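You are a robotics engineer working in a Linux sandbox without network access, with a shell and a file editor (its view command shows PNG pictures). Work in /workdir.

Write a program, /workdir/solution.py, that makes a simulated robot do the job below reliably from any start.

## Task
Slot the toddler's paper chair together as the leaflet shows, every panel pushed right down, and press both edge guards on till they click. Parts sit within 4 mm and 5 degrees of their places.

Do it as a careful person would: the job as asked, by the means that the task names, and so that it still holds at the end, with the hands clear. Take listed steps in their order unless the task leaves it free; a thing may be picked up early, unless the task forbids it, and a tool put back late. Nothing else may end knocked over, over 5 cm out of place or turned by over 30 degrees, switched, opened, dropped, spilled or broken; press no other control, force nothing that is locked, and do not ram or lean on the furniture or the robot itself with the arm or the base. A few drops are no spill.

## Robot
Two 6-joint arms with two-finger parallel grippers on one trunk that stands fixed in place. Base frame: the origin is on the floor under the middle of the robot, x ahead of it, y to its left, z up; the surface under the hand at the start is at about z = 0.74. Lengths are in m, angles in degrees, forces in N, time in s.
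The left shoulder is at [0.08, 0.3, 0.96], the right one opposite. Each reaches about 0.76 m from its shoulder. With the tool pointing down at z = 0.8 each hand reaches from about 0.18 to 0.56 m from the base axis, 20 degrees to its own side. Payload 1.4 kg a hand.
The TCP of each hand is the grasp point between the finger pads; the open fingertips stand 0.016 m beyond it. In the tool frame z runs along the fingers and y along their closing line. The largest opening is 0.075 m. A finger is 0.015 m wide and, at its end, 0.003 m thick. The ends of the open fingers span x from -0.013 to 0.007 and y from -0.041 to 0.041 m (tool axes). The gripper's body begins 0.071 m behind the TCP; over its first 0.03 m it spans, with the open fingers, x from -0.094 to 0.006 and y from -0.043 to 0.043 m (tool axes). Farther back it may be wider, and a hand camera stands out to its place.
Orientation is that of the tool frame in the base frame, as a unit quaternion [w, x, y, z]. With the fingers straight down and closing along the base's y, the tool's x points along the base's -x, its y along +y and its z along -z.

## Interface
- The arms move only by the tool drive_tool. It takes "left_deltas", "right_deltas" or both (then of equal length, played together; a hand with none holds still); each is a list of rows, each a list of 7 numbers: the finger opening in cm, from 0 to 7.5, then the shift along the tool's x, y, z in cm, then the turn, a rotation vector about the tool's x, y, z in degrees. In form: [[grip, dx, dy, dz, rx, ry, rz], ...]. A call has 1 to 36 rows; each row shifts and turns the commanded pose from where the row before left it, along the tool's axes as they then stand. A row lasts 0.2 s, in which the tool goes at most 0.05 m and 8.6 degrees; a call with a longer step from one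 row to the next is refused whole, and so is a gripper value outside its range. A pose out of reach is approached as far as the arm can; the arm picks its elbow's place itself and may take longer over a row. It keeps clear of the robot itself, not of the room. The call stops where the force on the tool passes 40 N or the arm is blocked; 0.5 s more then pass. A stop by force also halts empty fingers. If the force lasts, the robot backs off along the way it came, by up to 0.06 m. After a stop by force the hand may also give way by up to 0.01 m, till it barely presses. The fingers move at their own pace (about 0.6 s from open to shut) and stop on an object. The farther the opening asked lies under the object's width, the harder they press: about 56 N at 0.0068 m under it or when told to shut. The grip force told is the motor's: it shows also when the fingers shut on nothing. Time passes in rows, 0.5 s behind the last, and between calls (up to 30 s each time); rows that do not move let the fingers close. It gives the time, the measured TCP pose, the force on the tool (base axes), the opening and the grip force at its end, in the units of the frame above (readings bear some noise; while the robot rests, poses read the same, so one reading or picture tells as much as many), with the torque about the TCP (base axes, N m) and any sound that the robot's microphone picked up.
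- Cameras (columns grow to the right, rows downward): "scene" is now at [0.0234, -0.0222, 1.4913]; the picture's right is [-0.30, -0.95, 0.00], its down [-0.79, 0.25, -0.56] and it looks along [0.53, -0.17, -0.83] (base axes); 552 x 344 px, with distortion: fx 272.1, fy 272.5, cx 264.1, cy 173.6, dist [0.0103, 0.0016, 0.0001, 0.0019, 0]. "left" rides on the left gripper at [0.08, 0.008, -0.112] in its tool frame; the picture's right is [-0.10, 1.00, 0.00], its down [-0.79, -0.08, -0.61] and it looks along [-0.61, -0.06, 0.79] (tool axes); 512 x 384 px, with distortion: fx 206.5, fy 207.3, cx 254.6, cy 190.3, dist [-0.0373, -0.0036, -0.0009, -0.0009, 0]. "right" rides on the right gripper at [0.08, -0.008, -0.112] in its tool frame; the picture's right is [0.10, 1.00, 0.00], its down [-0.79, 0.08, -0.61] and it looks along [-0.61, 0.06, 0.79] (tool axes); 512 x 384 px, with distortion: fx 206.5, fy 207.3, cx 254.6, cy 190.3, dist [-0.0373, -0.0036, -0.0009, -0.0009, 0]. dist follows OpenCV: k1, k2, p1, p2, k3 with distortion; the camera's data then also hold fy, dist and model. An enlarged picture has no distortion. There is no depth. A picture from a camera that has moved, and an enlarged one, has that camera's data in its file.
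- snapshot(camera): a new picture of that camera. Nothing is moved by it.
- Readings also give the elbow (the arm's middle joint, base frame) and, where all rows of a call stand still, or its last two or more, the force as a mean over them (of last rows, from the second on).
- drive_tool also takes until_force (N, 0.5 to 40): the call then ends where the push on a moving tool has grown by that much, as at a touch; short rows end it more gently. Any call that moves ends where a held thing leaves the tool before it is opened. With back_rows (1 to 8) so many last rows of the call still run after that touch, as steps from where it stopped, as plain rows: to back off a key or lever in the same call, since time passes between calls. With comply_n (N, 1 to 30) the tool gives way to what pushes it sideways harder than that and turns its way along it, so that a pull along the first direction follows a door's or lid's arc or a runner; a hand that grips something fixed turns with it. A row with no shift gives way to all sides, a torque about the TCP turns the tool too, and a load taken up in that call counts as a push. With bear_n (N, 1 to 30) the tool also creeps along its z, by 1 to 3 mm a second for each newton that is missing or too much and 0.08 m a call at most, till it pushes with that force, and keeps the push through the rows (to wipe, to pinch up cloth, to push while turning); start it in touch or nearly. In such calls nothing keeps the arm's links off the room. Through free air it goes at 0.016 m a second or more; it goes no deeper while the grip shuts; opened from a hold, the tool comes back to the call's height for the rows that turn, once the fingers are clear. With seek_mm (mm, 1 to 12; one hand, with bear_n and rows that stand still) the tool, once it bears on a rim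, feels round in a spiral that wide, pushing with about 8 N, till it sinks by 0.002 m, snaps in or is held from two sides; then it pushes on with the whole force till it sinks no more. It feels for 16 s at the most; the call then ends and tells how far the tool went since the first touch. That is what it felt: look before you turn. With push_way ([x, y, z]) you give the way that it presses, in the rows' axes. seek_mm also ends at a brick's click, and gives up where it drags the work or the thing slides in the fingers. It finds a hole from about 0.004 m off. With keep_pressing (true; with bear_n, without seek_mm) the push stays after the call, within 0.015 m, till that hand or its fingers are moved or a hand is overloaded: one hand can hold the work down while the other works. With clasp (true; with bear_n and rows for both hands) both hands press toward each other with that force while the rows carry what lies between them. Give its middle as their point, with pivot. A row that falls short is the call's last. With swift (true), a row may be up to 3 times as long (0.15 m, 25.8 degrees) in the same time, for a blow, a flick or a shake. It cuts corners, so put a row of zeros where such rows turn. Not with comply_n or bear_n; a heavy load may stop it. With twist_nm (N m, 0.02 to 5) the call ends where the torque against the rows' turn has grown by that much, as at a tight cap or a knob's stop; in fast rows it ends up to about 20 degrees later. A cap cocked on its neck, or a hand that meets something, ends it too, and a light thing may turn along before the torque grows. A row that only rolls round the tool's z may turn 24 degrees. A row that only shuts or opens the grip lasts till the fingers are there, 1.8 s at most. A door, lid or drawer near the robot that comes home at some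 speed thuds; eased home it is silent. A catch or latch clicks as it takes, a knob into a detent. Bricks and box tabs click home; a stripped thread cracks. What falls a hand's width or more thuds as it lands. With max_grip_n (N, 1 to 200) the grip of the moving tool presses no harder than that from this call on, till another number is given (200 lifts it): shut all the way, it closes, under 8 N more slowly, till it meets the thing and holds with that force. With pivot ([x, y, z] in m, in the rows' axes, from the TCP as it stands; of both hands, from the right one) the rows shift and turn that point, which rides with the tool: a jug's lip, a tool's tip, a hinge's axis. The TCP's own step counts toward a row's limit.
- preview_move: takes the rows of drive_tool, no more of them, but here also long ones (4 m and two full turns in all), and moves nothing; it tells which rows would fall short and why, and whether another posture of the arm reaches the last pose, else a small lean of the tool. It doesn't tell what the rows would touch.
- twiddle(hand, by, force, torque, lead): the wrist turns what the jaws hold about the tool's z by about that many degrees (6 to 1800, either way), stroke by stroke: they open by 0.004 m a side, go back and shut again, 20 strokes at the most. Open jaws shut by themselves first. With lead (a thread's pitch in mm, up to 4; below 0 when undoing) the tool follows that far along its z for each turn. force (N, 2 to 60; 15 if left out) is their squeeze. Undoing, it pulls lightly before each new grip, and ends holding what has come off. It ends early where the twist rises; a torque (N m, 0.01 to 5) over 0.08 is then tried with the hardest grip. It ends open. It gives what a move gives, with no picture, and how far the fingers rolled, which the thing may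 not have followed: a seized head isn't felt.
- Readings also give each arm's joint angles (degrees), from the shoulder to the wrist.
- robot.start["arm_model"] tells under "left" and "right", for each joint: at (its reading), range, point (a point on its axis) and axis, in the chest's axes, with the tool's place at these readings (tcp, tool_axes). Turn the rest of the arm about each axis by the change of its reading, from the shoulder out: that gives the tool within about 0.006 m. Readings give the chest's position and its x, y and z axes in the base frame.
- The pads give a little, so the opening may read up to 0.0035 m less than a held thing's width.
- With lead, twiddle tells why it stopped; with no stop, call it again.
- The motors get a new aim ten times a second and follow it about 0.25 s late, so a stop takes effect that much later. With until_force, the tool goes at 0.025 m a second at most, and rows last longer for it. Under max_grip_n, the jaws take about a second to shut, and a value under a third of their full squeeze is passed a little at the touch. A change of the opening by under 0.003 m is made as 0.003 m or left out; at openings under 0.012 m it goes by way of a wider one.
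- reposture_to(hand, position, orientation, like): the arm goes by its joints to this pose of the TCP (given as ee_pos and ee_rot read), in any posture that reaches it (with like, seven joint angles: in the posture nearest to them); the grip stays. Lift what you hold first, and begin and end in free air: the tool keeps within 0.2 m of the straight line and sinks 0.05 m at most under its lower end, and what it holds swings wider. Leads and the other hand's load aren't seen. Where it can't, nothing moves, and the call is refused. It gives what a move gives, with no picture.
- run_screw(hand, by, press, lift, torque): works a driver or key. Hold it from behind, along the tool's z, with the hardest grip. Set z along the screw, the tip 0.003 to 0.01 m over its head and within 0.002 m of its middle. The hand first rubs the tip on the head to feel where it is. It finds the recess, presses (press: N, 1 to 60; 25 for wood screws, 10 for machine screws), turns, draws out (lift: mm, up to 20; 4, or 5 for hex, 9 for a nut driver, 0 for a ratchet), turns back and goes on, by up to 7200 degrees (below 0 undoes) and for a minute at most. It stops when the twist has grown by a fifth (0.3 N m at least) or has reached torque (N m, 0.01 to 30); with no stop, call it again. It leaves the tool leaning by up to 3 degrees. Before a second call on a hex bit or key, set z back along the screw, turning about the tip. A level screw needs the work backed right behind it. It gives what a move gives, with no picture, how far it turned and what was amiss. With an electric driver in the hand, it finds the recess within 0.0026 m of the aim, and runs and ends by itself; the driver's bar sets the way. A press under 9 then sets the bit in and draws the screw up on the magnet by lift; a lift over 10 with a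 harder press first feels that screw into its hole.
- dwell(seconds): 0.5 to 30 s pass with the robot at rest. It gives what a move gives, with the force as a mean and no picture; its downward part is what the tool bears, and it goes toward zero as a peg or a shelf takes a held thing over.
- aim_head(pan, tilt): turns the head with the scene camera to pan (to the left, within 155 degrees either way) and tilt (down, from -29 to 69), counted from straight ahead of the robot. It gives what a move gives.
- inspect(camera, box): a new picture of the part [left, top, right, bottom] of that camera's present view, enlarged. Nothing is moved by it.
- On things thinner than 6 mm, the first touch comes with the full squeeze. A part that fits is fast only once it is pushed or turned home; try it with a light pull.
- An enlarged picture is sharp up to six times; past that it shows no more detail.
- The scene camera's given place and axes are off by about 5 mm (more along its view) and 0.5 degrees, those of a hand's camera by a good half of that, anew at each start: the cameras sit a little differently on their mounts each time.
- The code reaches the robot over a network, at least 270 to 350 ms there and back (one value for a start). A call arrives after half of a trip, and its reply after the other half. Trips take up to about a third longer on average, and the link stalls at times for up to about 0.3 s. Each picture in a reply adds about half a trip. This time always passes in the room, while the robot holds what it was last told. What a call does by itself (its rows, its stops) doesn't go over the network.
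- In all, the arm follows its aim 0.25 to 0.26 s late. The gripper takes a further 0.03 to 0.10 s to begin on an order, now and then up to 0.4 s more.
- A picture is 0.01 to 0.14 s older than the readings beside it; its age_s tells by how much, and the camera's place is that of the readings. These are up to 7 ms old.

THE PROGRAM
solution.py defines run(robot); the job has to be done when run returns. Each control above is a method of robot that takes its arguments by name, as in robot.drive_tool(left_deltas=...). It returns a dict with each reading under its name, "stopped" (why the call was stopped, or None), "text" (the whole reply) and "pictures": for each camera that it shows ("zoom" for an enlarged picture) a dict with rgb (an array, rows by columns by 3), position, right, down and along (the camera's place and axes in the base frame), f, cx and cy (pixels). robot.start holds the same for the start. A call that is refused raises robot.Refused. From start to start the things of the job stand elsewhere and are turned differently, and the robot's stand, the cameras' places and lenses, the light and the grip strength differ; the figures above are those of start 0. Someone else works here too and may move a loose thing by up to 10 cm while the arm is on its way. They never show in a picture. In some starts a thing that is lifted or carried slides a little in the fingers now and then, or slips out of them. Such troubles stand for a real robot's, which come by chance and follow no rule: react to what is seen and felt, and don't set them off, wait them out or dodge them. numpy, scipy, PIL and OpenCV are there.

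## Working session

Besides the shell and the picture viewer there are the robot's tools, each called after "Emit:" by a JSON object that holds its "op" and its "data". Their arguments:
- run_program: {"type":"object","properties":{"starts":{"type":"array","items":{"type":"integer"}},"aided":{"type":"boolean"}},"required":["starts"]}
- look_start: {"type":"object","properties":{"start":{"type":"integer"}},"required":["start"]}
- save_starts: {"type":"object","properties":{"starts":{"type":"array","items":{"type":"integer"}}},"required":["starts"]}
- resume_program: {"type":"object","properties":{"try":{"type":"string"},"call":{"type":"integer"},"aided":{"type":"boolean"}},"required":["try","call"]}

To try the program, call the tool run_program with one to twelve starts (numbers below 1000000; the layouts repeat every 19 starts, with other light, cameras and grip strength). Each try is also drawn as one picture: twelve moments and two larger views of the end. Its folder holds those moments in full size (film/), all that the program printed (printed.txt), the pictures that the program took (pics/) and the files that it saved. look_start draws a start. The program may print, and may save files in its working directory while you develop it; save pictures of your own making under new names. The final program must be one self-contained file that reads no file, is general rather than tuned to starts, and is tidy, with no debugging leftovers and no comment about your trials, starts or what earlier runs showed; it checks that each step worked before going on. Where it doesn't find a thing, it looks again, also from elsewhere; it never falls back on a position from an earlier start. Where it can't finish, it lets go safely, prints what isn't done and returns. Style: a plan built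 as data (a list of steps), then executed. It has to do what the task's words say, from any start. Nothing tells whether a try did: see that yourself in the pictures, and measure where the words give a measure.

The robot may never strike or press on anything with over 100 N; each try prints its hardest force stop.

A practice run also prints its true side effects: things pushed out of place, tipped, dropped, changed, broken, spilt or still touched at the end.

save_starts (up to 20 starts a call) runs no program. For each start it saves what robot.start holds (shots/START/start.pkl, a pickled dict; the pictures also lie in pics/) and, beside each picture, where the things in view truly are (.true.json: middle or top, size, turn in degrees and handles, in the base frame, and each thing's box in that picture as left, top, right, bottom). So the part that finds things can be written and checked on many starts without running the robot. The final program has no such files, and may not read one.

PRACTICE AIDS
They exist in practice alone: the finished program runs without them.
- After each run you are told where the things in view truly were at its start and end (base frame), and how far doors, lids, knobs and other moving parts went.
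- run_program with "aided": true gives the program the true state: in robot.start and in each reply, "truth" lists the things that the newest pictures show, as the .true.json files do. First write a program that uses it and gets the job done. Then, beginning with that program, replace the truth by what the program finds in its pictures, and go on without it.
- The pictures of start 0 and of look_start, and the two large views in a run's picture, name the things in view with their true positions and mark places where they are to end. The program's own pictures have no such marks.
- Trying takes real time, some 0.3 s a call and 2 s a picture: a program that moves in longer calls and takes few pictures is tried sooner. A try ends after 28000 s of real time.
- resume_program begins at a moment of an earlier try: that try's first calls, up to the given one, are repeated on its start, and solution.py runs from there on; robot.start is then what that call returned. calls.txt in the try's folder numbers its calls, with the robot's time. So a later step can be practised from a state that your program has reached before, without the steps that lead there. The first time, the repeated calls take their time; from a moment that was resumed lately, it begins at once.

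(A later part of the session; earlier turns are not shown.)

View /workdir/pics/m0.png

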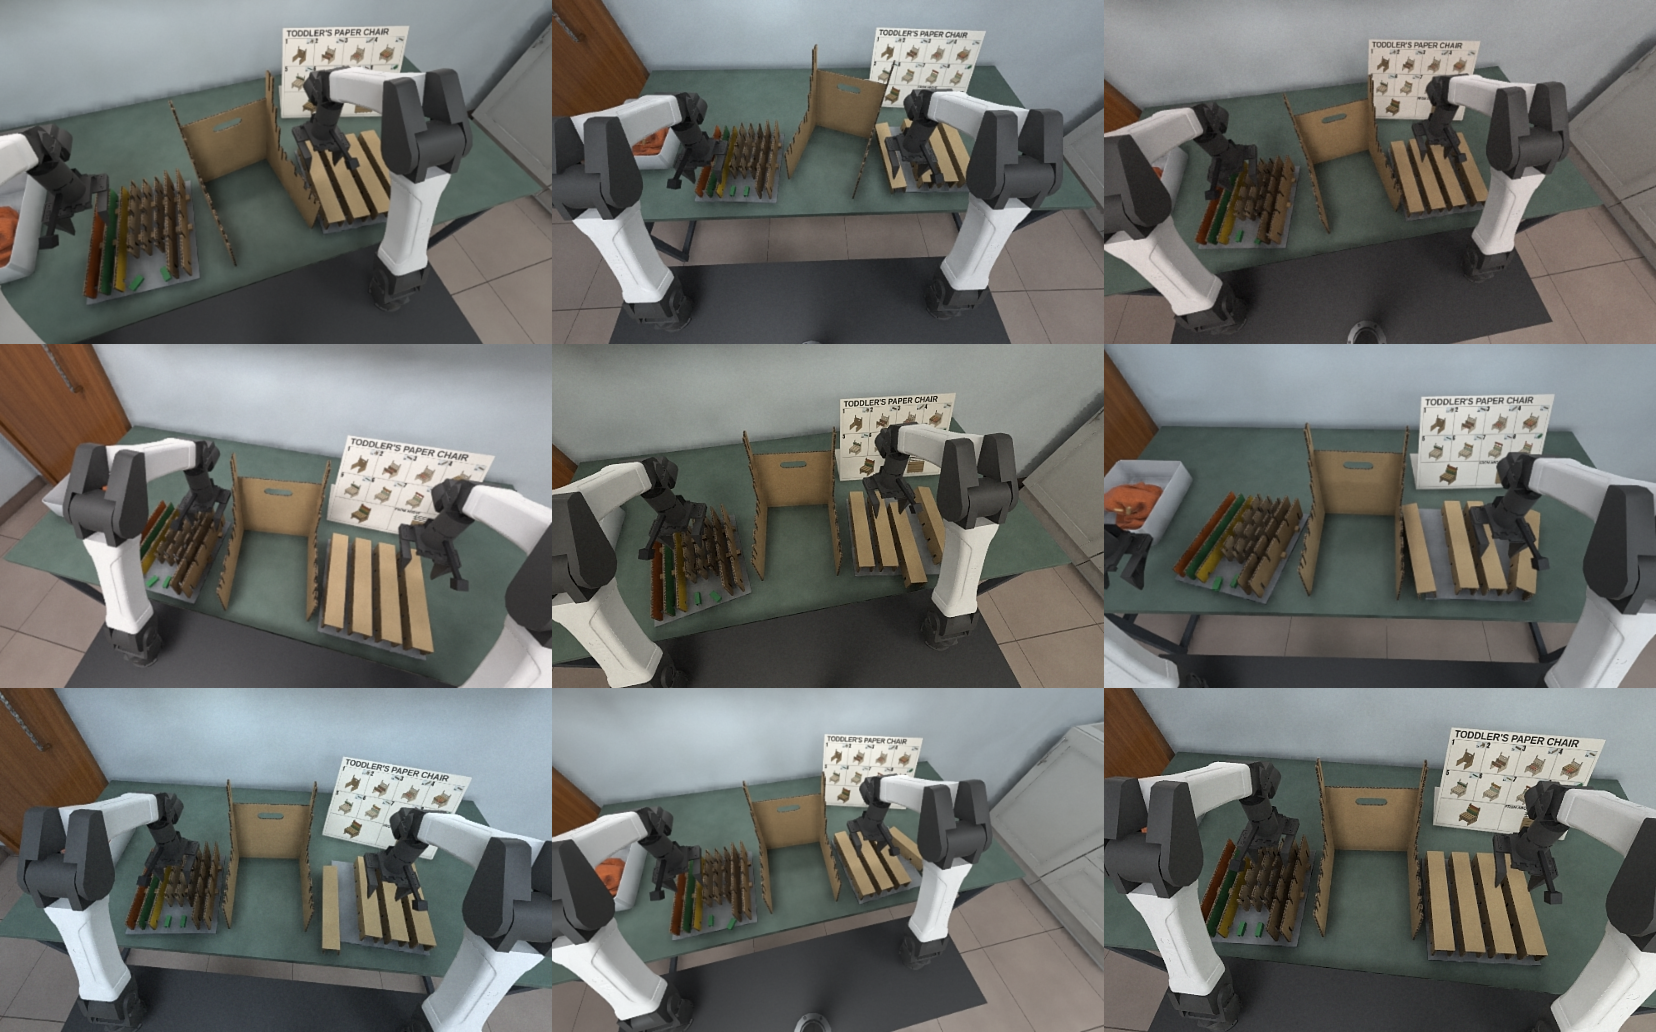

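View /workdir/pics/m1.png

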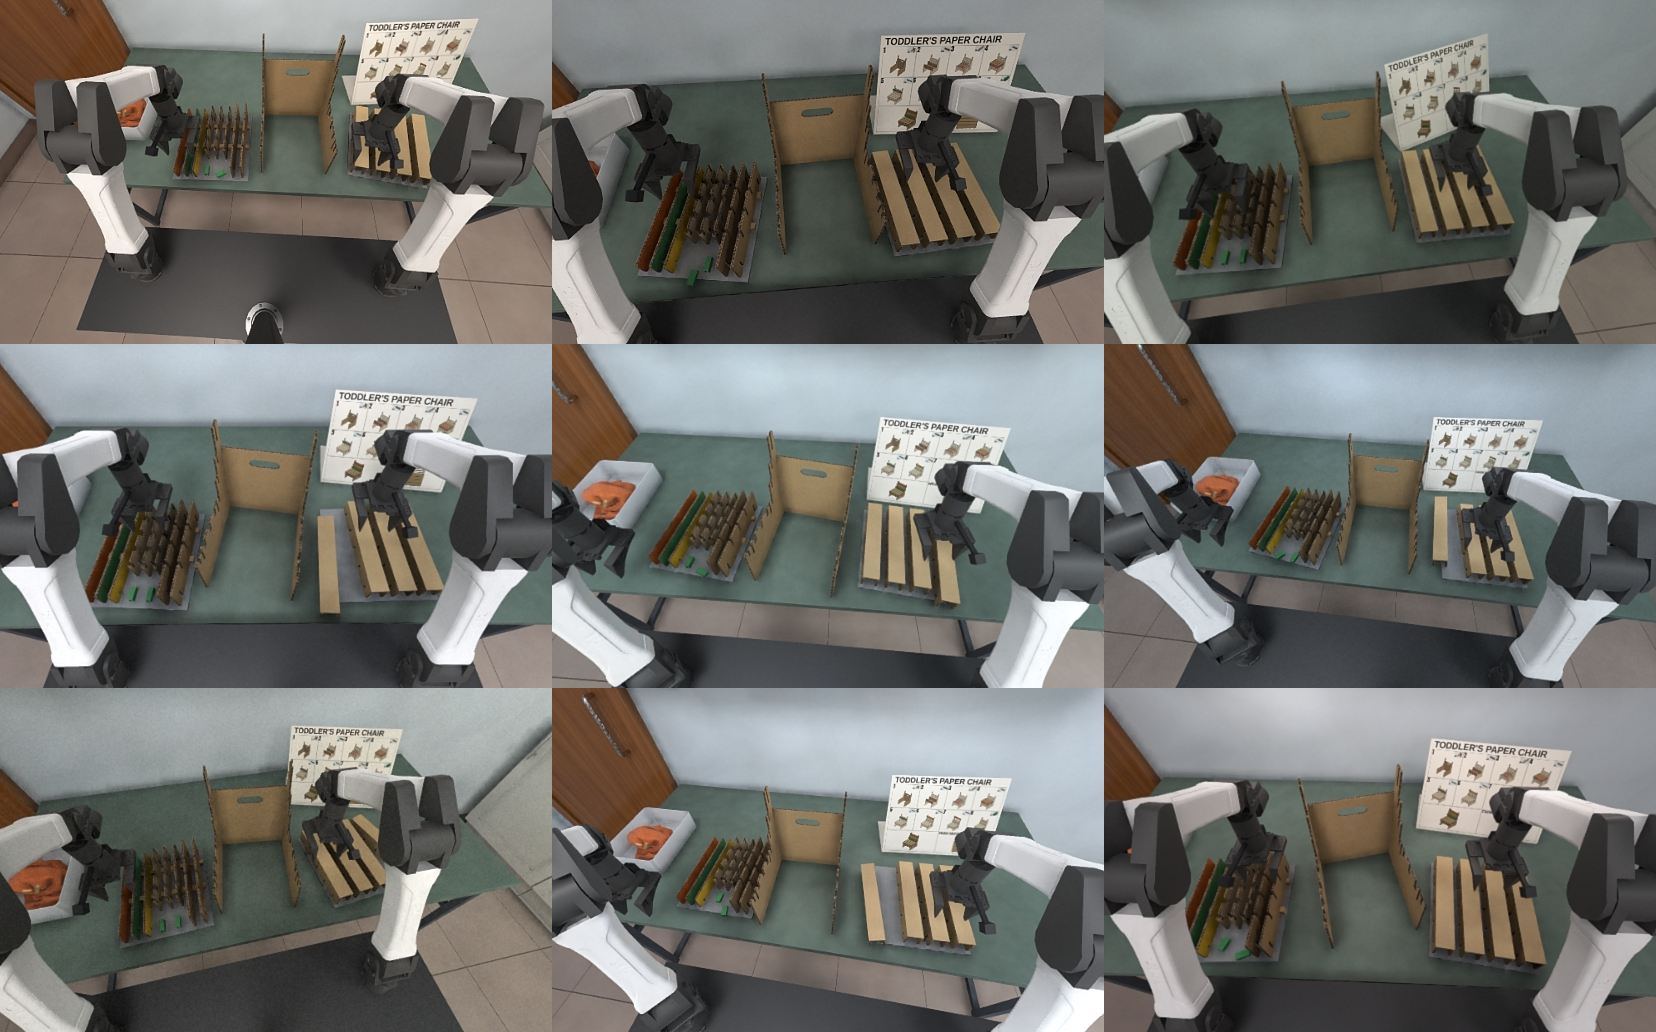

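```bash
cd /workdir; cat > solution.py <<'EOF'
import numpy as np, pickle, cv2
from scipy.spatial.transform import Rotation as Rot
def pose(r,h):
    q=r[h+'_ee_rot']; return np.array(r[h+'_ee_pos']), Rot.from_quat([q[1],q[2],q[3],q[0]]).as_matrix()
def run(robot):
    r=robot.start
    print(r.keys()); print(r.get('truth'))
    # up and outward
    rows_r=[[7.5,0,0,-3,0,0,0]]*4+[[7.5,2,-4,0,0,0,0]]*8
    rows_l=[[7.5,0,0,-3,0,0,0]]*4+[[7.5,2,4,0,0,0,0]]*8
    r=robot.drive_tool(left_deltas=rows_l,right_deltas=rows_r)
    print(r['text']); print(r.keys(), r['pictures'].keys())
    r=robot.aim_head(pan=-10,tilt=45)
    print(r['text'], r['pictures'].keys())
    r=robot.snapshot(camera='scene')
    print(r['text'])
    pickle.dump(r,open('a.pkl','wb'))
    for b in ([280,60,460,200],[280,60,380,135],[360,60,460,135],[280,120,380,195],[360,120,460,195],[140,100,320,300]):
        r=robot.inspect(camera='scene',box=b)
        print(r['text'],{k:(v if k!='rgb' else v.shape) for k,v in r['pictures']['zoom'].items()})
EOF
```

```text
(no output)
```

Emit:
{"op": "run_program", "data": {"starts": [8], "aided": true}}

```text
start 8: the program ran to its end; ended at 8 s after 9 calls; force stops 0; side effects: none; picture: runs/003_start8/film.png
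truly, at the start (base frame, m): toddler chair frame middle [0.421, 0.05, 0.912], turned -86.0 degrees; slotted cross bar middle [0.384, 0.282, 0.794], turned 2.0 degrees; slotted cross bar middle [0.385, 0.248, 0.794], turned 2.0 degrees; seat rib middle [0.419, 0.386, 0.784], turned 2.0 degrees; seat rib middle [0.421, 0.352, 0.784], turned 2.0 degrees; seat rib middle [0.422, 0.318, 0.784], turned 2.0 degrees; back slat middle [0.376, 0.452, 0.775], turned 2.0 degrees; back slat middle [0.378, 0.418, 0.775], turned 2.0 degrees; back slat middle [0.375, 0.486, 0.775], turned 2.0 degrees; seat channel middle [0.391, -0.141, 0.775], turned 3.0 degrees; seat channel middle [0.395, -0.213, 0.775], turned 3.0 degrees; seat channel middle [0.399, -0.285, 0.775], turned 3.0 degrees; seat channel middle [0.403, -0.357, 0.775], turned 3.0 degrees; edge guard middle [0.26, 0.375, 0.757], turned -88.0 degrees; edge guard middle [0.262, 0.327, 0.757], turned -88.0 degrees; seat board middle [0.397, -0.249, 0.744], turned -87.0 degrees
truly, at the end (base frame, m): toddler chair frame middle [0.421, 0.05, 0.912], turned -86.0 degrees; slotted cross bar middle [0.384, 0.282, 0.794], turned 2.0 degrees; slotted cross bar middle [0.385, 0.248, 0.794], turned 2.0 degrees; seat rib middle [0.419, 0.386, 0.784], turned 2.0 degrees; seat rib middle [0.421, 0.352, 0.784], turned 2.0 degrees; seat rib middle [0.422, 0.318, 0.784], turned 2.0 degrees; back slat middle [0.376, 0.452, 0.775], turned 2.0 degrees; back slat middle [0.378, 0.418, 0.775], turned 2.0 degrees; back slat middle [0.375, 0.486, 0.775], turned 2.0 degrees; seat channel middle [0.391, -0.141, 0.775], turned 3.0 degrees; seat channel middle [0.395, -0.213, 0.775], turned 3.0 degrees; seat channel middle [0.399, -0.285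, 0.775], turned 3.0 degrees; seat channel middle [0.403, -0.357, 0.775], turned 3.0 degrees; edge guard middle [0.262, 0.327, 0.757], turned -88.0 degrees; orange t-shirt middle [0.521, 0.768, 0.776], its own corners (two of the hem, then the upper outer ends) [[0.525, 0.689, 0.745], [0.517, 0.761, 0.745], [0.619, 0.817, 0.745], [0.444, 0.713, 0.745]], the middle of its top edge [0.543, 0.852, 0.749], 20% lying open; panel stand middle [0.38, 0.367, 0.752], turned -88.0 degrees
_contact_force: [-0.6, -0.2, -0.1]
left_torque: [0.0, 0.02, 0.02]
left_opening: 0.0751
left_gripper_force: 0.1
left_joint angles: [-55.2, 27.6, 0.0, 64.1, 87.8, 90.7, -55.2]
left_elbow: [0.141, 0.4171, 1.1941]
right_ee_pos: [0.2365, -0.6204, 1.0049]
right_ee_rot: [-0.007, 0.003, 1.0, -0.006]
right_contact_force: [-0.5, 0.8, 0.1]
right_torque: [-0.03, 0.02, 0.01]
right_opening: 0.0751
right_gripper_force: 0.0
right_joint angles: [-55.1, 27.4, 0.0, 64.8, 87.6, 91.0, -54.8]
right_elbow: [0.141, -0.416, 1.1939]
chest position: [0.0001, -0.0, 0.9599]
chest axes: [[1.0, 0.0, 0.0], [0.0, 1.0, 0.0], [0.0, 0.0, 1.0]]
head pan, tilt: [-10.0, 45.1] dict_keys([])
taken
2.48 times; it has an f, cx and cy of its own {'position': array([ 0.0365, -0.0146,  1.5065]), 'right': array([-0.1744, -0.9847,  0.    ]), 'down': array([-0.697 ,  0.1234, -0.7063]), 'along': array([ 0.6955, -0.1232, -0.7079]), 'f': 714.7, 'cx': 15.2, 'cy': 281.1, 'age_s': 0.03, 'rgb': (347, 552, 3)}
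4.63 times; it has an f, cx and cy of its own {'position': array([ 0.0365, -0.0146,  1.5065]), 'right': array([-0.1744, -0.9847,  0.    ]), 'down': array([-0.697 ,  0.1234, -0.7063]), 'along': array([ 0.6955, -0.1232, -0.7079]), 'f': 1332.9, 'cx': -27.9, 'cy': 524.4, 'age_s': 0.045, 'rgb': (347, 552, 3)}
4.64 times; it has an f, cx and cy of its own {'position': array([ 0.0365, -0.0146,  1.5065]), 'right': array([-0.1744, -0.9847,  0.    ]), 'down': array([-0.697 ,  0.1234, -0.7063]), 'along': array([ 0.6955, -0.1232, -0.7079]), 'f': 1334.3, 'cx': -395.2, 'cy': 523.8, 'age_s': 0.027, 'rgb': (347, 552, 3)}
4.63 times; it has an f, cx and cy of its own {'position': array([ 0.0365, -0.0146,  1.5065]), 'right': array([-0.1744, -0.9847,  0.    ]), 'down': array([-0.697 ,  0.1234, -0.7063]), 'along': array([ 0.6955, -0.1232, -0.7079]), 'f': 1332.9, 'cx': -28.2, 'cy': 247.6, 'age_s': 0.032, 'rgb': (347, 552, 3)}
4.64 times; it has an f, cx and cy of its own {'position': array([ 0.0365, -0.0146,  1.5065]), 'right': array([-0.1744, -0.9847,  0.    ]), 'down': array([-0.697 ,  0.1234, -0.7063]), 'along': array([ 0.6955, -0.1232, -0.7079]), 'f': 1335.9, 'cx': -396.4, 'cy': 247.7, 'age_s': 0.037, 'rgb': (347, 552, 3)}
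1.74 times; it has an f, cx and cy of its own {'position': array([ 0.0365, -0.0146,  1.5065]), 'right': array([-0.1744, -0.9847,  0.    ]), 'down': array([-0.697 ,  0.1234, -0.7063]), 'along': array([ 0.6955, -0.1232, -0.7079]), 'f': 500.2, 'cx': 335.3, 'cy': 127.6, 'age_s': 0.019, 'rgb': (347, 552, 3)}
```

```bash
cd /workdir; ls -R runs/003_start8; head -c 2500 runs/003_start8/printed.txt; cat runs/003_start8/calls.txt | cut -c1-200
```

```text
runs/003_start8:
a.pkl
calls.txt
film
film.png
pics
printed.txt
solution.py

runs/003_start8/film:
00_0s.png
01_0s.png
02_0s.png
03_5s.png
04_5s.png
05_5s.png
06_5s.png
07_5s.png
08_5s.png
09_8s.png
10_8s.png
11_8s.png

runs/003_start8/pics:
000_left.json
000_left.png
000_right.json
000_right.png
000_scene.json
000_scene.png
003_scene.json
003_scene.png
004_zoom.json
004_zoom.png
005_zoom.json
005_zoom.png
006_zoom.json
006_zoom.png
007_zoom.json
007_zoom.png
008_zoom.json
008_zoom.png
009_zoom.json
009_zoom.png
dict_keys(['stopped', 'text', 'clock', 'left_ee_pos', 'left_ee_rot', 'left_contact_force', 'left_torque', 'left_opening', 'left_gripper_force', 'left_joint angles', 'left_elbow', 'right_ee_pos', 'right_ee_rot', 'right_contact_force', 'right_torque', 'right_opening', 'right_gripper_force', 'right_joint angles', 'right_elbow', 'chest position', 'chest axes', 'head pan, tilt', 'truth', 'pictures', 'arm_model'])
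[{'name': 'toddler chair frame', 'centre': [0.421, 0.05, 0.912], 'size': [0.246, 0.297, 0.344], 'yaw': -86.0, 'tilt': 0, 'foot_top_z': [0.74, 1.084]}, {'name': 'slotted cross bar', 'centre': [0.384, 0.282, 0.794], 'size': [0.292, 0.006, 0.09], 'yaw': 2.0, 'tilt': 0, 'foot_top_z': [0.749, 0.839]}, {'name': 'slotted cross bar', 'centre': [0.385, 0.248, 0.794], 'size': [0.292, 0.006, 0.09], 'yaw': 2.0, 'tilt': 0, 'foot_top_z': [0.749, 0.839]}, {'name': 'seat rib', 'centre': [0.419, 0.386, 0.784], 'size': [0.216, 0.006, 0.07], 'yaw': 2.0, 'tilt': 0, 'foot_top_z': [0.749, 0.819]}, {'name': 'seat rib', 'centre': [0.421, 0.352, 0.784], 'size': [0.216, 0.006, 0.07], 'yaw': 2.0, 'tilt': 0, 'foot_top_z': [0.749, 0.819]}, {'name': 'seat rib', 'centre': [0.422, 0.318, 0.784], 'size': [0.216, 0.006, 0.07], 'yaw': 2.0, 'tilt': 0, 'foot_top_z': [0.749, 0.819]}, {'name': 'back slat', 'centre': [0.376, 0.452, 0.775], 'size': [0.292, 0.006, 0.052], 'yaw': 2.0, 'tilt': 0, 'foot_top_z': [0.749, 0.801]}, {'name': 'back slat', 'centre': [0.378, 0.418, 0.775], 'size': [0.292, 0.006, 0.052], 'yaw': 2.0, 'tilt': 0, 'foot_top_z': [0.749, 0.801]}, {'name': 'back slat', 'centre': [0.375, 0.486, 0.775], 'size': [0.292, 0.006, 0.052], 'yaw': 2.0, 'tilt': 0, 'foot_top_z': [0.749, 0.801]}, {'name': 'seat channel', 'centre': [0.391, -0.141, 0.775], 'size': [0.292, 0.048, 0.053], 'yaw': 3.0, 'tilt': 0, 'foot_top_z': [0.749, 0.802]}, {'name': 'seat channel', 'centre': [0.395, -0.213, 0.775], 'size': [0.292, 0.048, 0.053], 'yaw': 3.0, 'tilt': 0, 'foot_top_z': [0.749, 0.802]}, {'name': 'seat channel', 'centre': [0.399, -0.285, 0.775], 'size': [0.292, 0.048, 0.053], 'yaw': 3.0, 'tilt': 0, 'foot_top_z': [0.749, 0.802]}, {'name': 'seat channel', 'centre': [0.403, -0.357, 0.775], 'size': [0.292, 0.048, 0.053],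 'yaw': 3.0, 'tilt': 0, 'foot_top_z': [0.749, 0.802]}, {'name': 'edge guard', 'centre': [0.26, 0.375, 0.757], 'size': [0.013, 0.036, 0.017], 'yaw': -88.0, 'tilt': 0, 'foot_top_z': [0.749, 0.766]}, {'name': 'edge guard', 'centre': [0.262, 0.327, 0.757], 'size': [0.013, 0.036, 0.017], 'yaw1 3.2 s drive_tool
2 4.7 s aim_head
3 5.0 s snapshot
4 5.5 s inspect
5 6.0 s inspect
6 6.4 s inspect
7 6.9 s inspect
8 7.4 s inspect
9 7.9 s inspect
```

View /workdir/runs/003_start8/film.png

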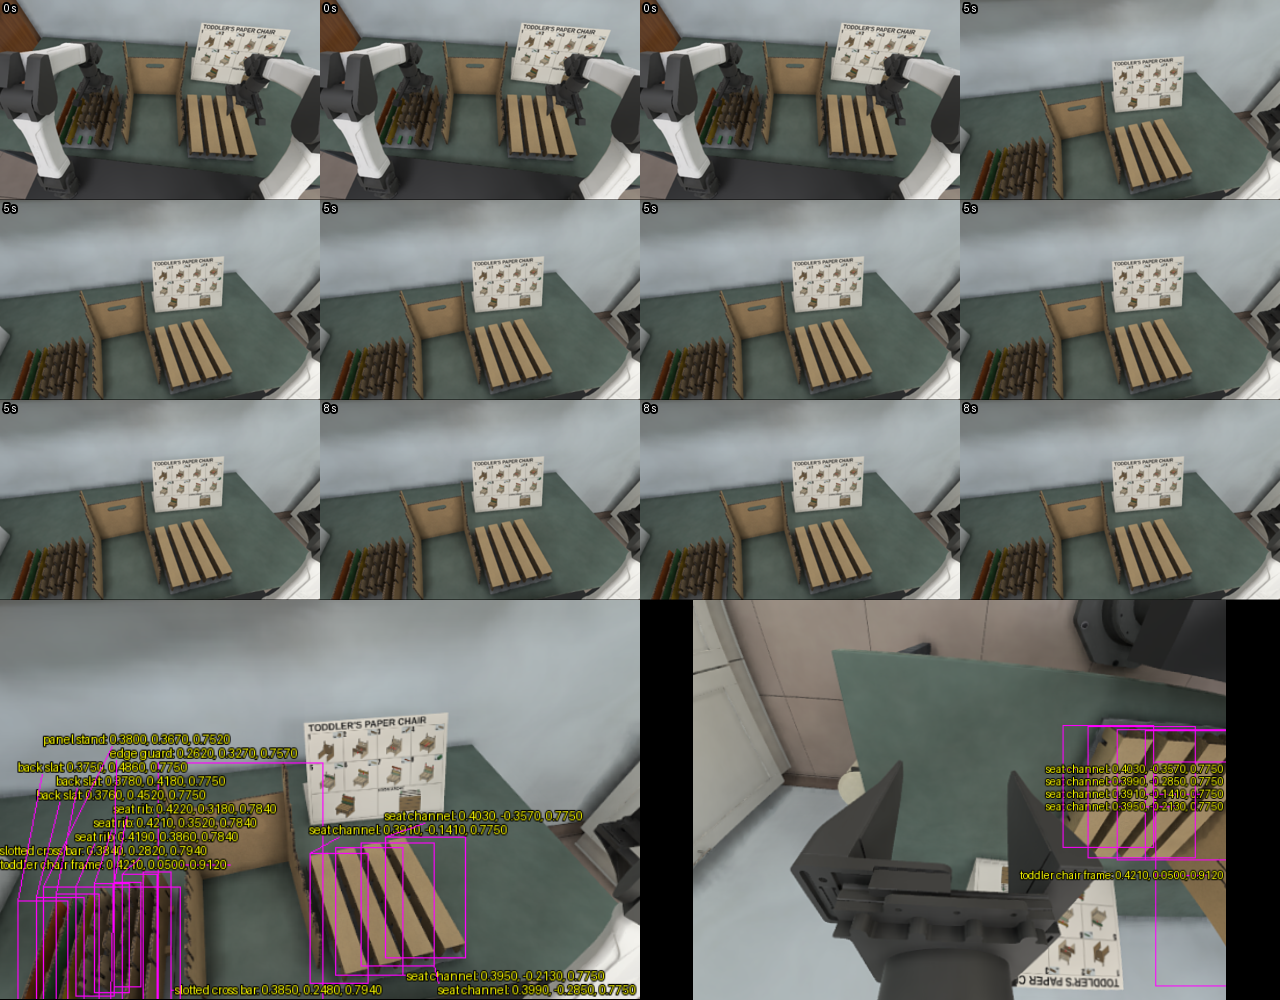

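```bash
cd /workdir; python3 -c "
from PIL import Image
ims=[Image.open(f'runs/003_start8/pics/00{s}_zoom.png') for s in (4,5,7,9)]
W=Image.new('RGB',(552*2,347*2))
for i,im in enumerate(ims): W.paste(im,((i%2)*552,(i//2)*347))
W=W.resize((1656,1041),Image.LANCZOS)
W.save('pics/m.png')
"
```

```text
(no output)
```

View /workdir/pics/m.png

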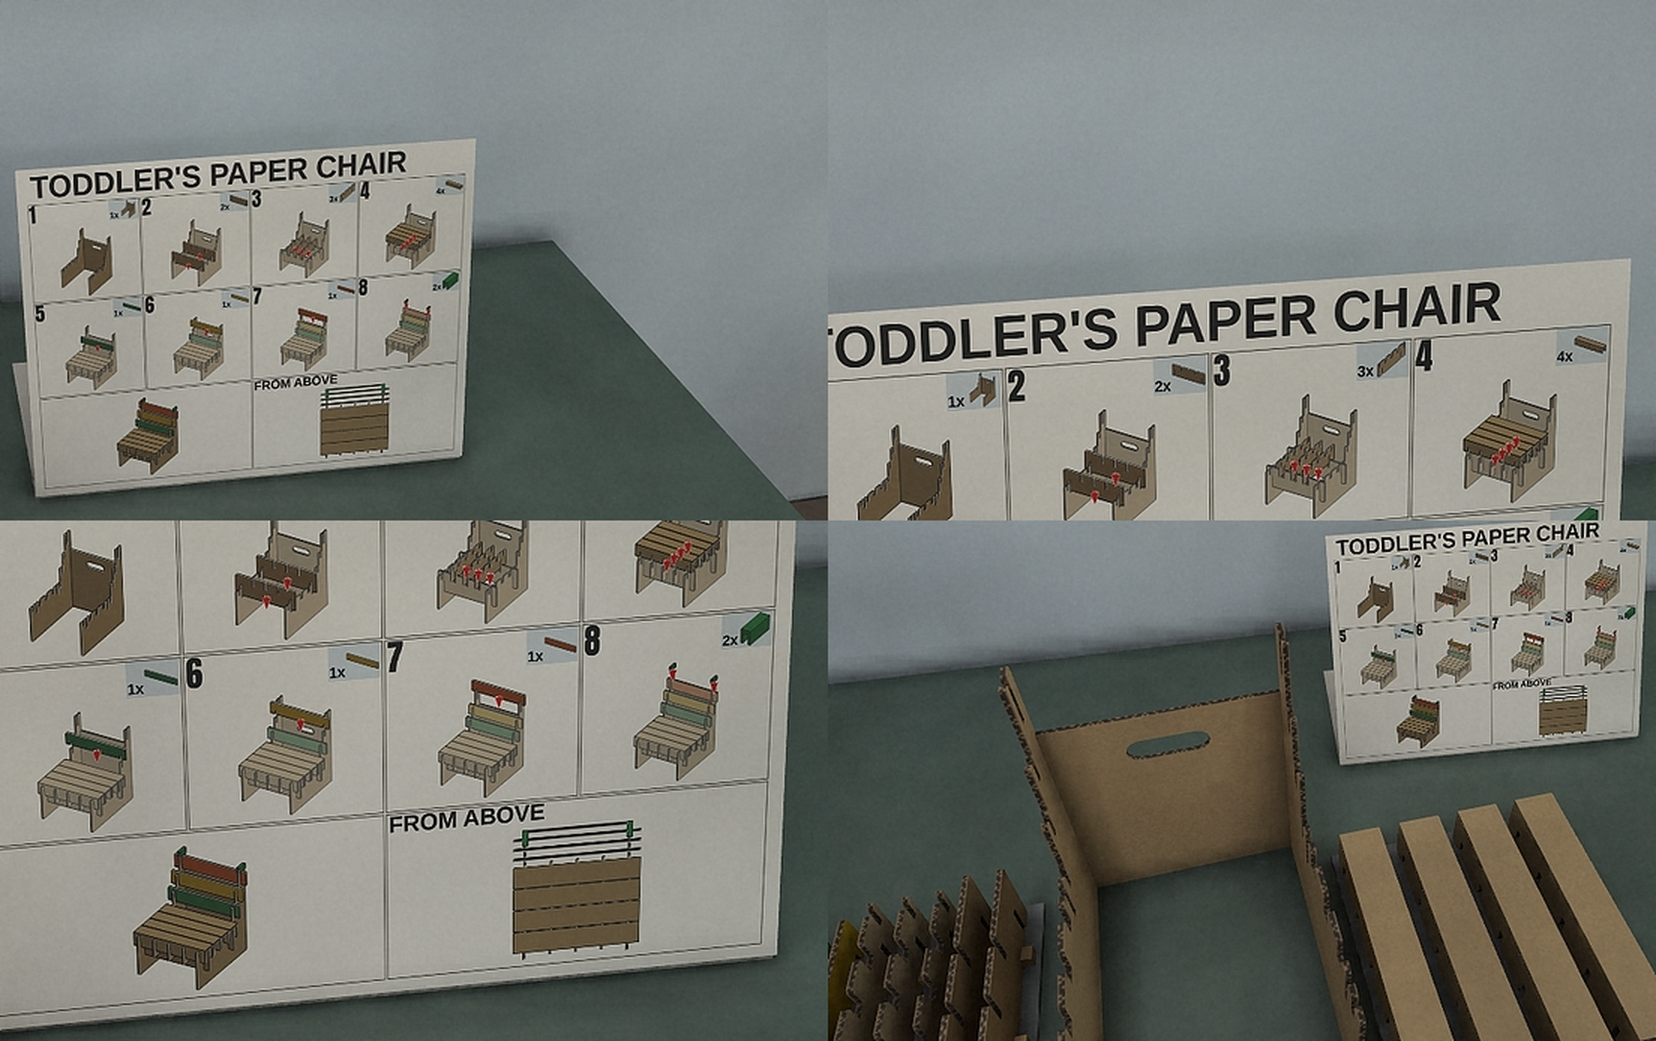

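```bash
mkdir -p /workdir/dev && cd /workdir && cat > dev/lib0.py <<'EOF'
import numpy as np, pickle, cv2, time
from scipy.spatial.transform import Rotation as Rot
np.set_printoptions(precision=4,suppress=True,linewidth=160)
def T_(R=None,p=None):
    T=np.eye(4)
    if R is not None: T[:3,:3]=R
    if p is not None: T[:3,3]=p
    return T
def rv(v): return cv2.Rodrigues(np.asarray(v,float))[0]
def logR(R): return Rot.from_matrix(R).as_rotvec()
def inv(T): return T_(T[:3,:3].T,-T[:3,:3].T@T[:3,3])
def unit(v): v=np.asarray(v,float); return v/np.linalg.norm(v)
def pose(r,h):
    q=r[h+'_ee_rot']; return T_(Rot.from_quat([q[1],q[2],q[3],q[0]]).as_matrix(),r[h+'_ee_pos'])
class Kin:
    def __init__(s,start,h):
        m=start['arm_model'][h]; k=[0,1,3,4,5,6]
        s.q0=np.radians(np.array(m['at'])[k]); s.lim=np.radians(np.array(m['range'])[k])
        C=np.array(start['chest axes']).T; c=np.array(start['chest position'])
        s.pt=np.array(m['point'])[k]@C.T+c; s.ax=np.array(m['axis'])[k]@C.T
        s.ax/=np.linalg.norm(s.ax,axis=1)[:,None]
        s.T0=T_(Rot.from_matrix(C@np.array(m['tool_axes']).T).as_matrix(),C@np.array(m['tcp'])+c)
    def fk(s,q,full=False):
        R=np.eye(3);p=np.zeros(3);A=[];P=[]
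        for i in range(6):
            A.append(R@s.ax[i]);P.append(R@s.pt[i]+p)
            R=R@rv(s.ax[i]*(q[i]-s.q0[i])); p=P[-1]-R@s.pt[i]
        T=T_(R,p)@s.T0
        return (T,np.array(A),np.array(P)) if full else T
    def ik(s,T,q=None,n=60):
        q=(s.q0 if q is None else q).copy()
        for _ in range(n):
            F,A,P=s.fk(q,True)
            e=np.r_[T[:3,3]-F[:3,3],0.2*logR(T[:3,:3]@F[:3,:3].T)]
            if np.linalg.norm(e)<1e-4: break
            J=np.vstack([np.cross(A,F[:3,3]-P).T,0.2*A.T])
            d=np.linalg.solve(J.T@J+1e-4*np.eye(6),J.T@e)
            d*=min(1,0.4/np.abs(d).max())
            q=np.clip(q+d,s.lim[:,0],s.lim[:,1])
        return q,np.linalg.norm(e)
CAM={'left':np.array([[-0.10,1.00,0.00],[-0.79,-0.08,-0.61],[-0.61,-0.06,0.79]]).T,'right':np.array([[0.10,1.0,0],[-0.79,0.08,-0.61],[-0.61,0.06,0.79]]).T}
def tool(p,z,y):
    z=unit(z); y=unit(np.asarray(y,float)-z*np.dot(y,z)); return T_(np.array([np.cross(y,z),y,z]).T,p)
def look_tool(cam,target,xhint):
    """tool pose with camera at cam looking at target; xhint = picture's up direction"""
    a=unit(np.array(target)-cam); up=unit(np.array(xhint,float)-a*np.dot(xhint,a))
    c,s_=0.79,0.61
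    z=c*a+s_*up; x=-s_*a+c*up
    T=tool([0,0,0],z,np.cross(z,x)); T[:3,3]=np.array(cam)-T[:3,:3]@[0.08,0,-0.112]; return T
class Bot:
    def __init__(s,robot):
        s.robot=robot; s.r=robot.start; s.n=0
        s.cmd={h:pose(s.r,h) for h in('left','right')}; s.grip={h:min(7.5,s.r[h+'_opening']*100) for h in s.cmd}
    def pose(s,h): return pose(s.r,h)
    def q(s,h): return np.radians(np.array(s.r[h+'_joint angles'])[[0,1,3,4,5,6]])
    def move(s,h,T,grip=None,v=0.04,w=7.0,frommeas=False,**kw):
        if grip is not None: s.grip[h]=grip
        A=s.pose(h) if frommeas else s.cmd[h]
        d=T[:3,3]-A[:3,3]; r=logR(A[:3,:3].T@T[:3,:3])
        n=int(max(1,np.ceil(np.linalg.norm(d)/v),np.ceil(np.degrees(np.linalg.norm(r))/w)))
        rows=[[s.grip[h],*((A[:3,:3]@rv(r*i/n)).T@d/n*100),*np.degrees(r/n)] for i in range(n)]
        rows=[[float(x) for x in row] for row in rows]
        for i in range(0,n,36):
            s.r=s.robot.drive_tool(**{h+'_deltas':rows[i:i+36]},**kw)
            if s.r['stopped']: break
        s.cmd[h]=T.copy()
        M=s.pose(h)
        print(h,'err mm',(M[:3,3]-T[:3,3])*1e3,'deg',np.degrees(logR(M[:3,:3]@T[:3,:3].T)),'F',s.r[h+'_contact_force'],s.r['stopped'])
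        return s.r
    def pic(s,cam,box=None,name=None):
        r=s.robot.snapshot(camera=cam) if box is None else s.robot.inspect(camera=cam,box=[int(b) for b in box])
        p=r['pictures'][cam if box is None else 'zoom']
        p=dict(p,truth=r.get('truth'),state={k:v for k,v in s.r.items() if k not in('pictures','text')},cam=cam)
        s.n+=1; name=name or 'p%03d'%s.n
        pickle.dump(p,open(name+'.pkl','wb')); cv2.imwrite(name+'.png',p['rgb'][...,::-1])
        return p
EOF
cat > dev/t1.py <<'EOF'
import sys; sys.path.insert(0,'/workdir/dev')
from lib0 import *
s=pickle.load(open('/workdir/shots/8/start.pkl','rb'))
KR=Kin(s,'right');KL=Kin(s,'left')
for K,cam,tg,up in [(KR,[0.40,-0.28,1.0],[0.42,-0.07,0.93],[0,0,1]),(KR,[0.40,-0.28,1.0],[0.42,-0.07,0.93],[0,0,-1]),(KR,[0.40,-0.28,1.0],[0.42,-0.07,0.93],[1,0,0]),(KR,[0.40,-0.28,1.0],[0.42,-0.07,0.93],[-1,0,0]),
   (KR,[0.55,-0.2,1.05],[0.65,-0.22,0.9],[0,0,-1]),(KR,[0.5,-0.2,1.0],[0.65,-0.22,0.9],[0,0,-1])]:
    T=look_tool(np.array(cam),tg,up); q,e=K.ik(T); print(T[:3,3],T[:3,2],np.degrees(q),e)
EOF
python3 dev/t1.py
```

```text
[ 0.4125 -0.1484  0.9616] [0.0895 0.9395 0.3308] [  0.2786  94.7806  23.1465  88.       2.     -28.6986] 0.3767207233696588
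[ 0.4122 -0.1517  0.9518] [ 0.053   0.5562 -0.8293] [ 14.8708  15.6555  94.4288  56.7522  58.4043 -65.9439] 1.5989903018251186e-06
[ 0.4175 -0.1505  0.9568] [ 0.6799  0.6957 -0.2319] [  16.3257    0.7223  162.9698  -58.3966   61.552  -110.1926] 2.2943948274021077e-06
[ 0.4073 -0.1496  0.9565] [-0.5375  0.8    -0.2667] [  4.3874  71.8482  16.8365  88.      30.563  -47.3676] 0.19692068047679331
[ 0.6217 -0.2143  0.9334] [-0.0592  0.0118 -0.9982] [ 6.9037 74.8566  2.     88.     88.8072 18.6845] 0.0852237018957901
[ 0.6109 -0.2148  0.9199] [ 0.3206 -0.0427 -0.9463] [ 9.1459 73.7265  2.     84.7174 95.34   15.8303] 0.022725342102015402
```

```bash
cd /workdir && cat > dev/e2.py <<'EOF'
def run(robot):
    b=Bot(robot)
    for h in('left','right'):
        T=b.cmd[h].copy(); T[2,3]+=0.1; b.move(h,T)
    T=b.cmd['left'].copy(); T[:3,3]=[0.25,0.5,0.98]; b.move('left',T)
    T=look_tool(np.array([0.38,-0.36,1.04]),[0.38,-0.07,0.84],[0,0,-1]); b.move('right',T)
    b.pic('right',name='side_full')
    b.pic('right',[130,0,400,200],name='side_z')
    T=look_tool(np.array([0.33,-0.25,0.98]),[0.33,-0.07,0.81],[0,0,-1]); b.move('right',T)
    b.pic('right',name='side2_full')
    b.pic('right',[130,0,400,200],name='side2_z')
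    # still rows: does the command persist
    for i in range(3):
        b.move('right',T)
    robot.aim_head(pan=5,tilt=58)
    b.pic('scene',name='sc')
    for i,bx in enumerate(([100,120,200,182],[100,170,200,232],[170,120,270,182],[170,170,270,232])):
        b.pic('scene',bx,name='sc%d'%i)
EOF
cat dev/lib0.py dev/e2.py > solution.py
```

```text
(no output)
```

Emit:
{"op": "run_program", "data": {"starts": [8], "aided": true}}

```text
start 8: the program ran to its end; ended at 19 s after 18 calls; force stops 0; side effects: none; picture: runs/004_start8/film.png
truly, at the start (base frame, m): toddler chair frame middle [0.421, 0.05, 0.912], turned -86.0 degrees; slotted cross bar middle [0.384, 0.282, 0.794], turned 2.0 degrees; slotted cross bar middle [0.385, 0.248, 0.794], turned 2.0 degrees; seat rib middle [0.419, 0.386, 0.784], turned 2.0 degrees; seat rib middle [0.421, 0.352, 0.784], turned 2.0 degrees; seat rib middle [0.422, 0.318, 0.784], turned 2.0 degrees; back slat middle [0.376, 0.452, 0.775], turned 2.0 degrees; back slat middle [0.378, 0.418, 0.775], turned 2.0 degrees; back slat middle [0.375, 0.486, 0.775], turned 2.0 degrees; seat channel middle [0.391, -0.141, 0.775], turned 3.0 degrees; seat channel middle [0.395, -0.213, 0.775], turned 3.0 degrees; seat channel middle [0.399, -0.285, 0.775], turned 3.0 degrees; seat channel middle [0.403, -0.357, 0.775], turned 3.0 degrees; edge guard middle [0.26, 0.375, 0.757], turned -88.0 degrees; edge guard middle [0.262, 0.327, 0.757], turned -88.0 degrees; seat board middle [0.397, -0.249, 0.744], turned -87.0 degrees
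truly, at the end (base frame, m): toddler chair frame middle [0.421, 0.05, 0.912], turned -86.0 degrees; slotted cross bar middle [0.384, 0.282, 0.794], turned 2.0 degrees; slotted cross bar middle [0.385, 0.248, 0.794], turned 2.0 degrees; seat rib middle [0.419, 0.386, 0.784], turned 2.0 degrees; seat rib middle [0.421, 0.352, 0.784], turned 2.0 degrees; seat rib middle [0.422, 0.318, 0.784], turned 2.0 degrees; back slat middle [0.376, 0.452, 0.775], turned 2.0 degrees; back slat middle [0.378, 0.418, 0.775], turned 2.0 degrees; back slat middle [0.375, 0.486, 0.775], turned 2.0 degrees; seat channel middle [0.391, -0.141, 0.775], turned 3.0 degrees; seat channel middle [0.395, -0.213, 0.775], turned 3.0 degrees; seat channel middle [0.399, -0.285, 0.775], turned 3.0 degrees; seat channel middle [0.403, -0.357, 0.775], turned 3.0 degrees; edge guard middle [0.26, 0.375, 0.757], turned -88.0 degrees; edge guard middle [0.262, 0.327, 0.757], turned -88.0 degrees; seat board middle [0.397, -0.249, 0.744], turned -87.0 degrees
left err mm [ 0.1 -1.  -3. ] deg [0.0002 0.2292 0.0005] F [0.1, 0.4, -0.7] None
right err mm [-1.9  0.  -2. ] deg [ 0.0005  0.4583 -0.    ] F [-1.7, 0.2, -0.4] None
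left err mm [-1.6  2.3 -0.5] deg [0.3447 0.2284 0.2286] F [0.7, 1.0, -0.3] None
right err mm [ 0.1    -0.8137 -1.4902] deg [-0.1555  0.1977 -0.2153] F [1.3, 0.4, 0.6] None
right err mm [1.     1.5277 0.3687] deg [0.201  0.0681 0.1679] F [-0.6, -1.0, 0.1] None
right err mm [1.     1.3277 0.4687] deg [0.2818 0.1489 0.1742] F [0.7, 0.1, -0.2] None
right err mm [1.     1.3277 0.3687] deg [0.2818 0.1489 0.1742] F [0.2, 0.7, 0.5] None
right err mm [1.     1.3277 0.3687] deg [0.2818 0.1489 0.1742] F [0.4, -0.6, 0.4] None
```

```bash
cd /workdir; cat > dev/mont.py <<'EOF'
import sys,cv2,numpy as np
def mont(files,cols,scale=1.0,out='/workdir/pics/m.png'):
    ims=[cv2.imread(f) if isinstance(f,str) else f for f in files]
    ims=[cv2.resize(i,None,fx=scale,fy=scale,interpolation=cv2.INTER_CUBIC if scale>1 else cv2.INTER_AREA) for i in ims]
    h=max(i.shape[0] for i in ims); w=max(i.shape[1] for i in ims); rows=-(-len(ims)//cols)
    W=np.zeros((rows*h,cols*w,3),np.uint8)
    for k,i in enumerate(ims): W[k//cols*h:k//cols*h+i.shape[0],k%cols*w:k%cols*w+i.shape[1]]=i
    cv2.imwrite(out,W)
if __name__=='__main__': mont(sys.argv[3:],int(sys.argv[1]),float(sys.argv[2]))
EOF
cd runs/004_start8; python3 ../../dev/mont.py 3 1 side_full.png side_z.png side2_full.png side2_z.png sc.png sc0.png sc1.png sc2.png sc3.png
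```

```text
(no output)
```

View /workdir/pics/m.png

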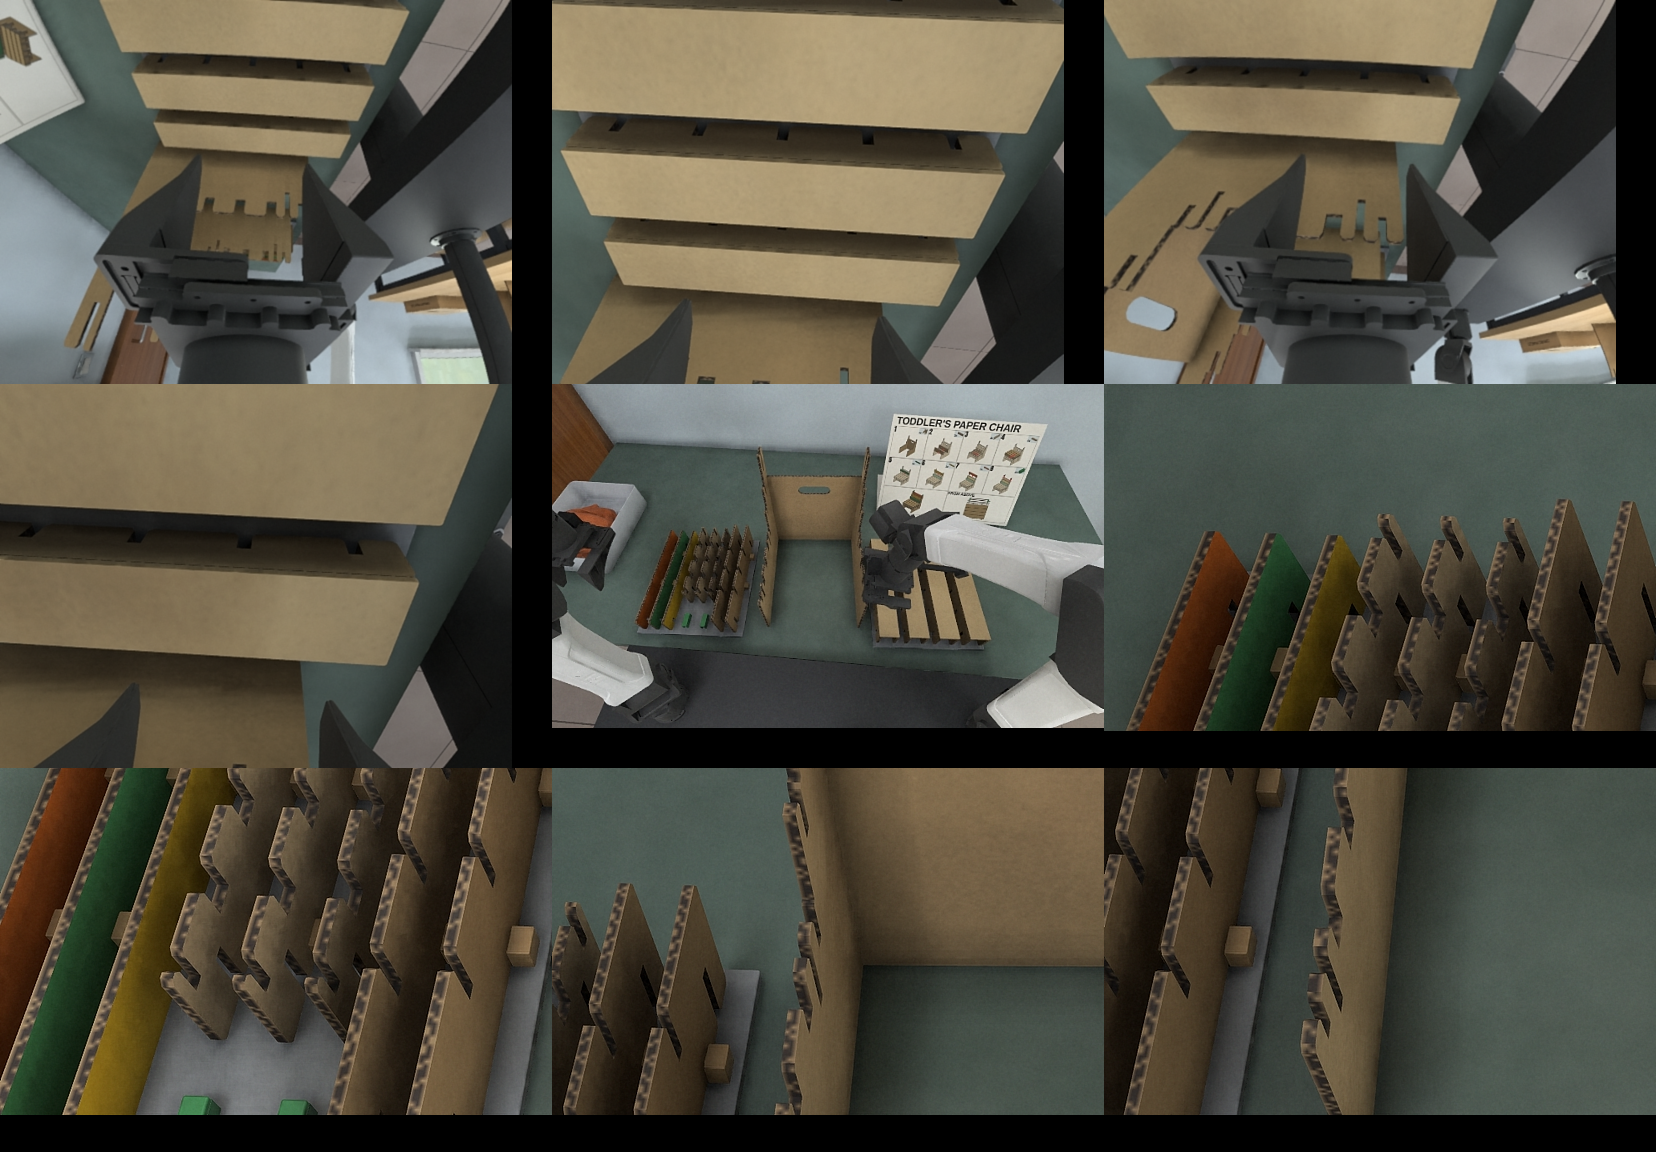

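```bash
cd /workdir && cat > dev/t1.py <<'EOF'
import sys; sys.path.insert(0,'/workdir/dev')
from lib0 import *
s=pickle.load(open('/workdir/shots/8/start.pkl','rb'))
KR=Kin(s,'right');KL=Kin(s,'left')
for K,p,z,y in [(KR,[0.37,-0.2,0.92],[0,1,-0.2],[0,0,1]),(KR,[0.5,-0.2,1.0],[0,1,-0.1],[0,0,1]),(KR,[0.5,-0.2,1.0],[0.3,1,-0.1],[0,0,1]),(KR,[0.45,-0.15,0.9],[0.3,1,-0.1],[0,0,1]),
  (KL,[0.384,0.282,0.825],[0,0,-1],[0,1,0]),(KL,[0.36,0.30,1.05],[0,0,-1],[0,1,0]),(KL,[0.36,0.30,1.05],[0,0,-1],[1,0,0]),(KL,[0.36,0.30,1.05],[0,0,-1],[-1,0,0]),(KL,[0.36,0.30,1.1],[0.5,0,-1],[0,1,0]),
  (KR,[0.38,-0.05,1.0],[0,1,0],[0,0,1])]:
    T=tool(p,z,y); q,e=K.ik(T); print(T[:3,3],T[:3,2],np.degrees(q),round(e,4))
EOF
python3 dev/t1.py
```

```text
[ 0.37 -0.2   0.92] [ 0.      0.9806 -0.1961] [-10.1091  43.2727  95.2536  82.7166  15.1262 -42.2442] 0.0
[ 0.5 -0.2  1. ] [ 0.      0.995  -0.0995] [ -7.6102  74.3389  14.0267  88.       7.7244 -30.7798] 0.1149
[ 0.5 -0.2  1. ] [ 0.286   0.9535 -0.0953] [ -9.3102  32.213  100.7096  -6.1148   9.1932  53.5485] 0.0001
[ 0.45 -0.15  0.9 ] [ 0.286   0.9535 -0.0953] [ -3.157   40.0082 123.5709 -51.297   14.5959  68.3706] 0.0
[0.384 0.282 0.825] [ 0.  0. -1.] [  2.8031  29.2832 104.1362  46.5771  90.0046   2.8042] 0.0
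[0.36 0.3  1.05] [ 0.  0. -1.] [ 0.0022 18.9365 65.6972 88.     90.0046  0.0032] 0.0405
[0.36 0.3  1.05] [ 0.  0. -1.] [  8.3526   8.8874  78.7006  88.      90.007  -81.6468] 0.024
[0.36 0.3  1.05] [ 0.  0. -1.] [-8.3455  8.8837 78.7051 88.     90.0025 81.656 ] 0.024
[0.36 0.3  1.1 ] [ 0.4472  0.     -0.8944] [ 0.0024 -3.1879 80.8103 75.8064 90.0049  0.0033] 0.0
[ 0.38 -0.05  1.  ] [0. 1. 0.] [ 12.9535  26.9035 127.5272 -64.3885  12.9625  89.96  ] 0.0
```

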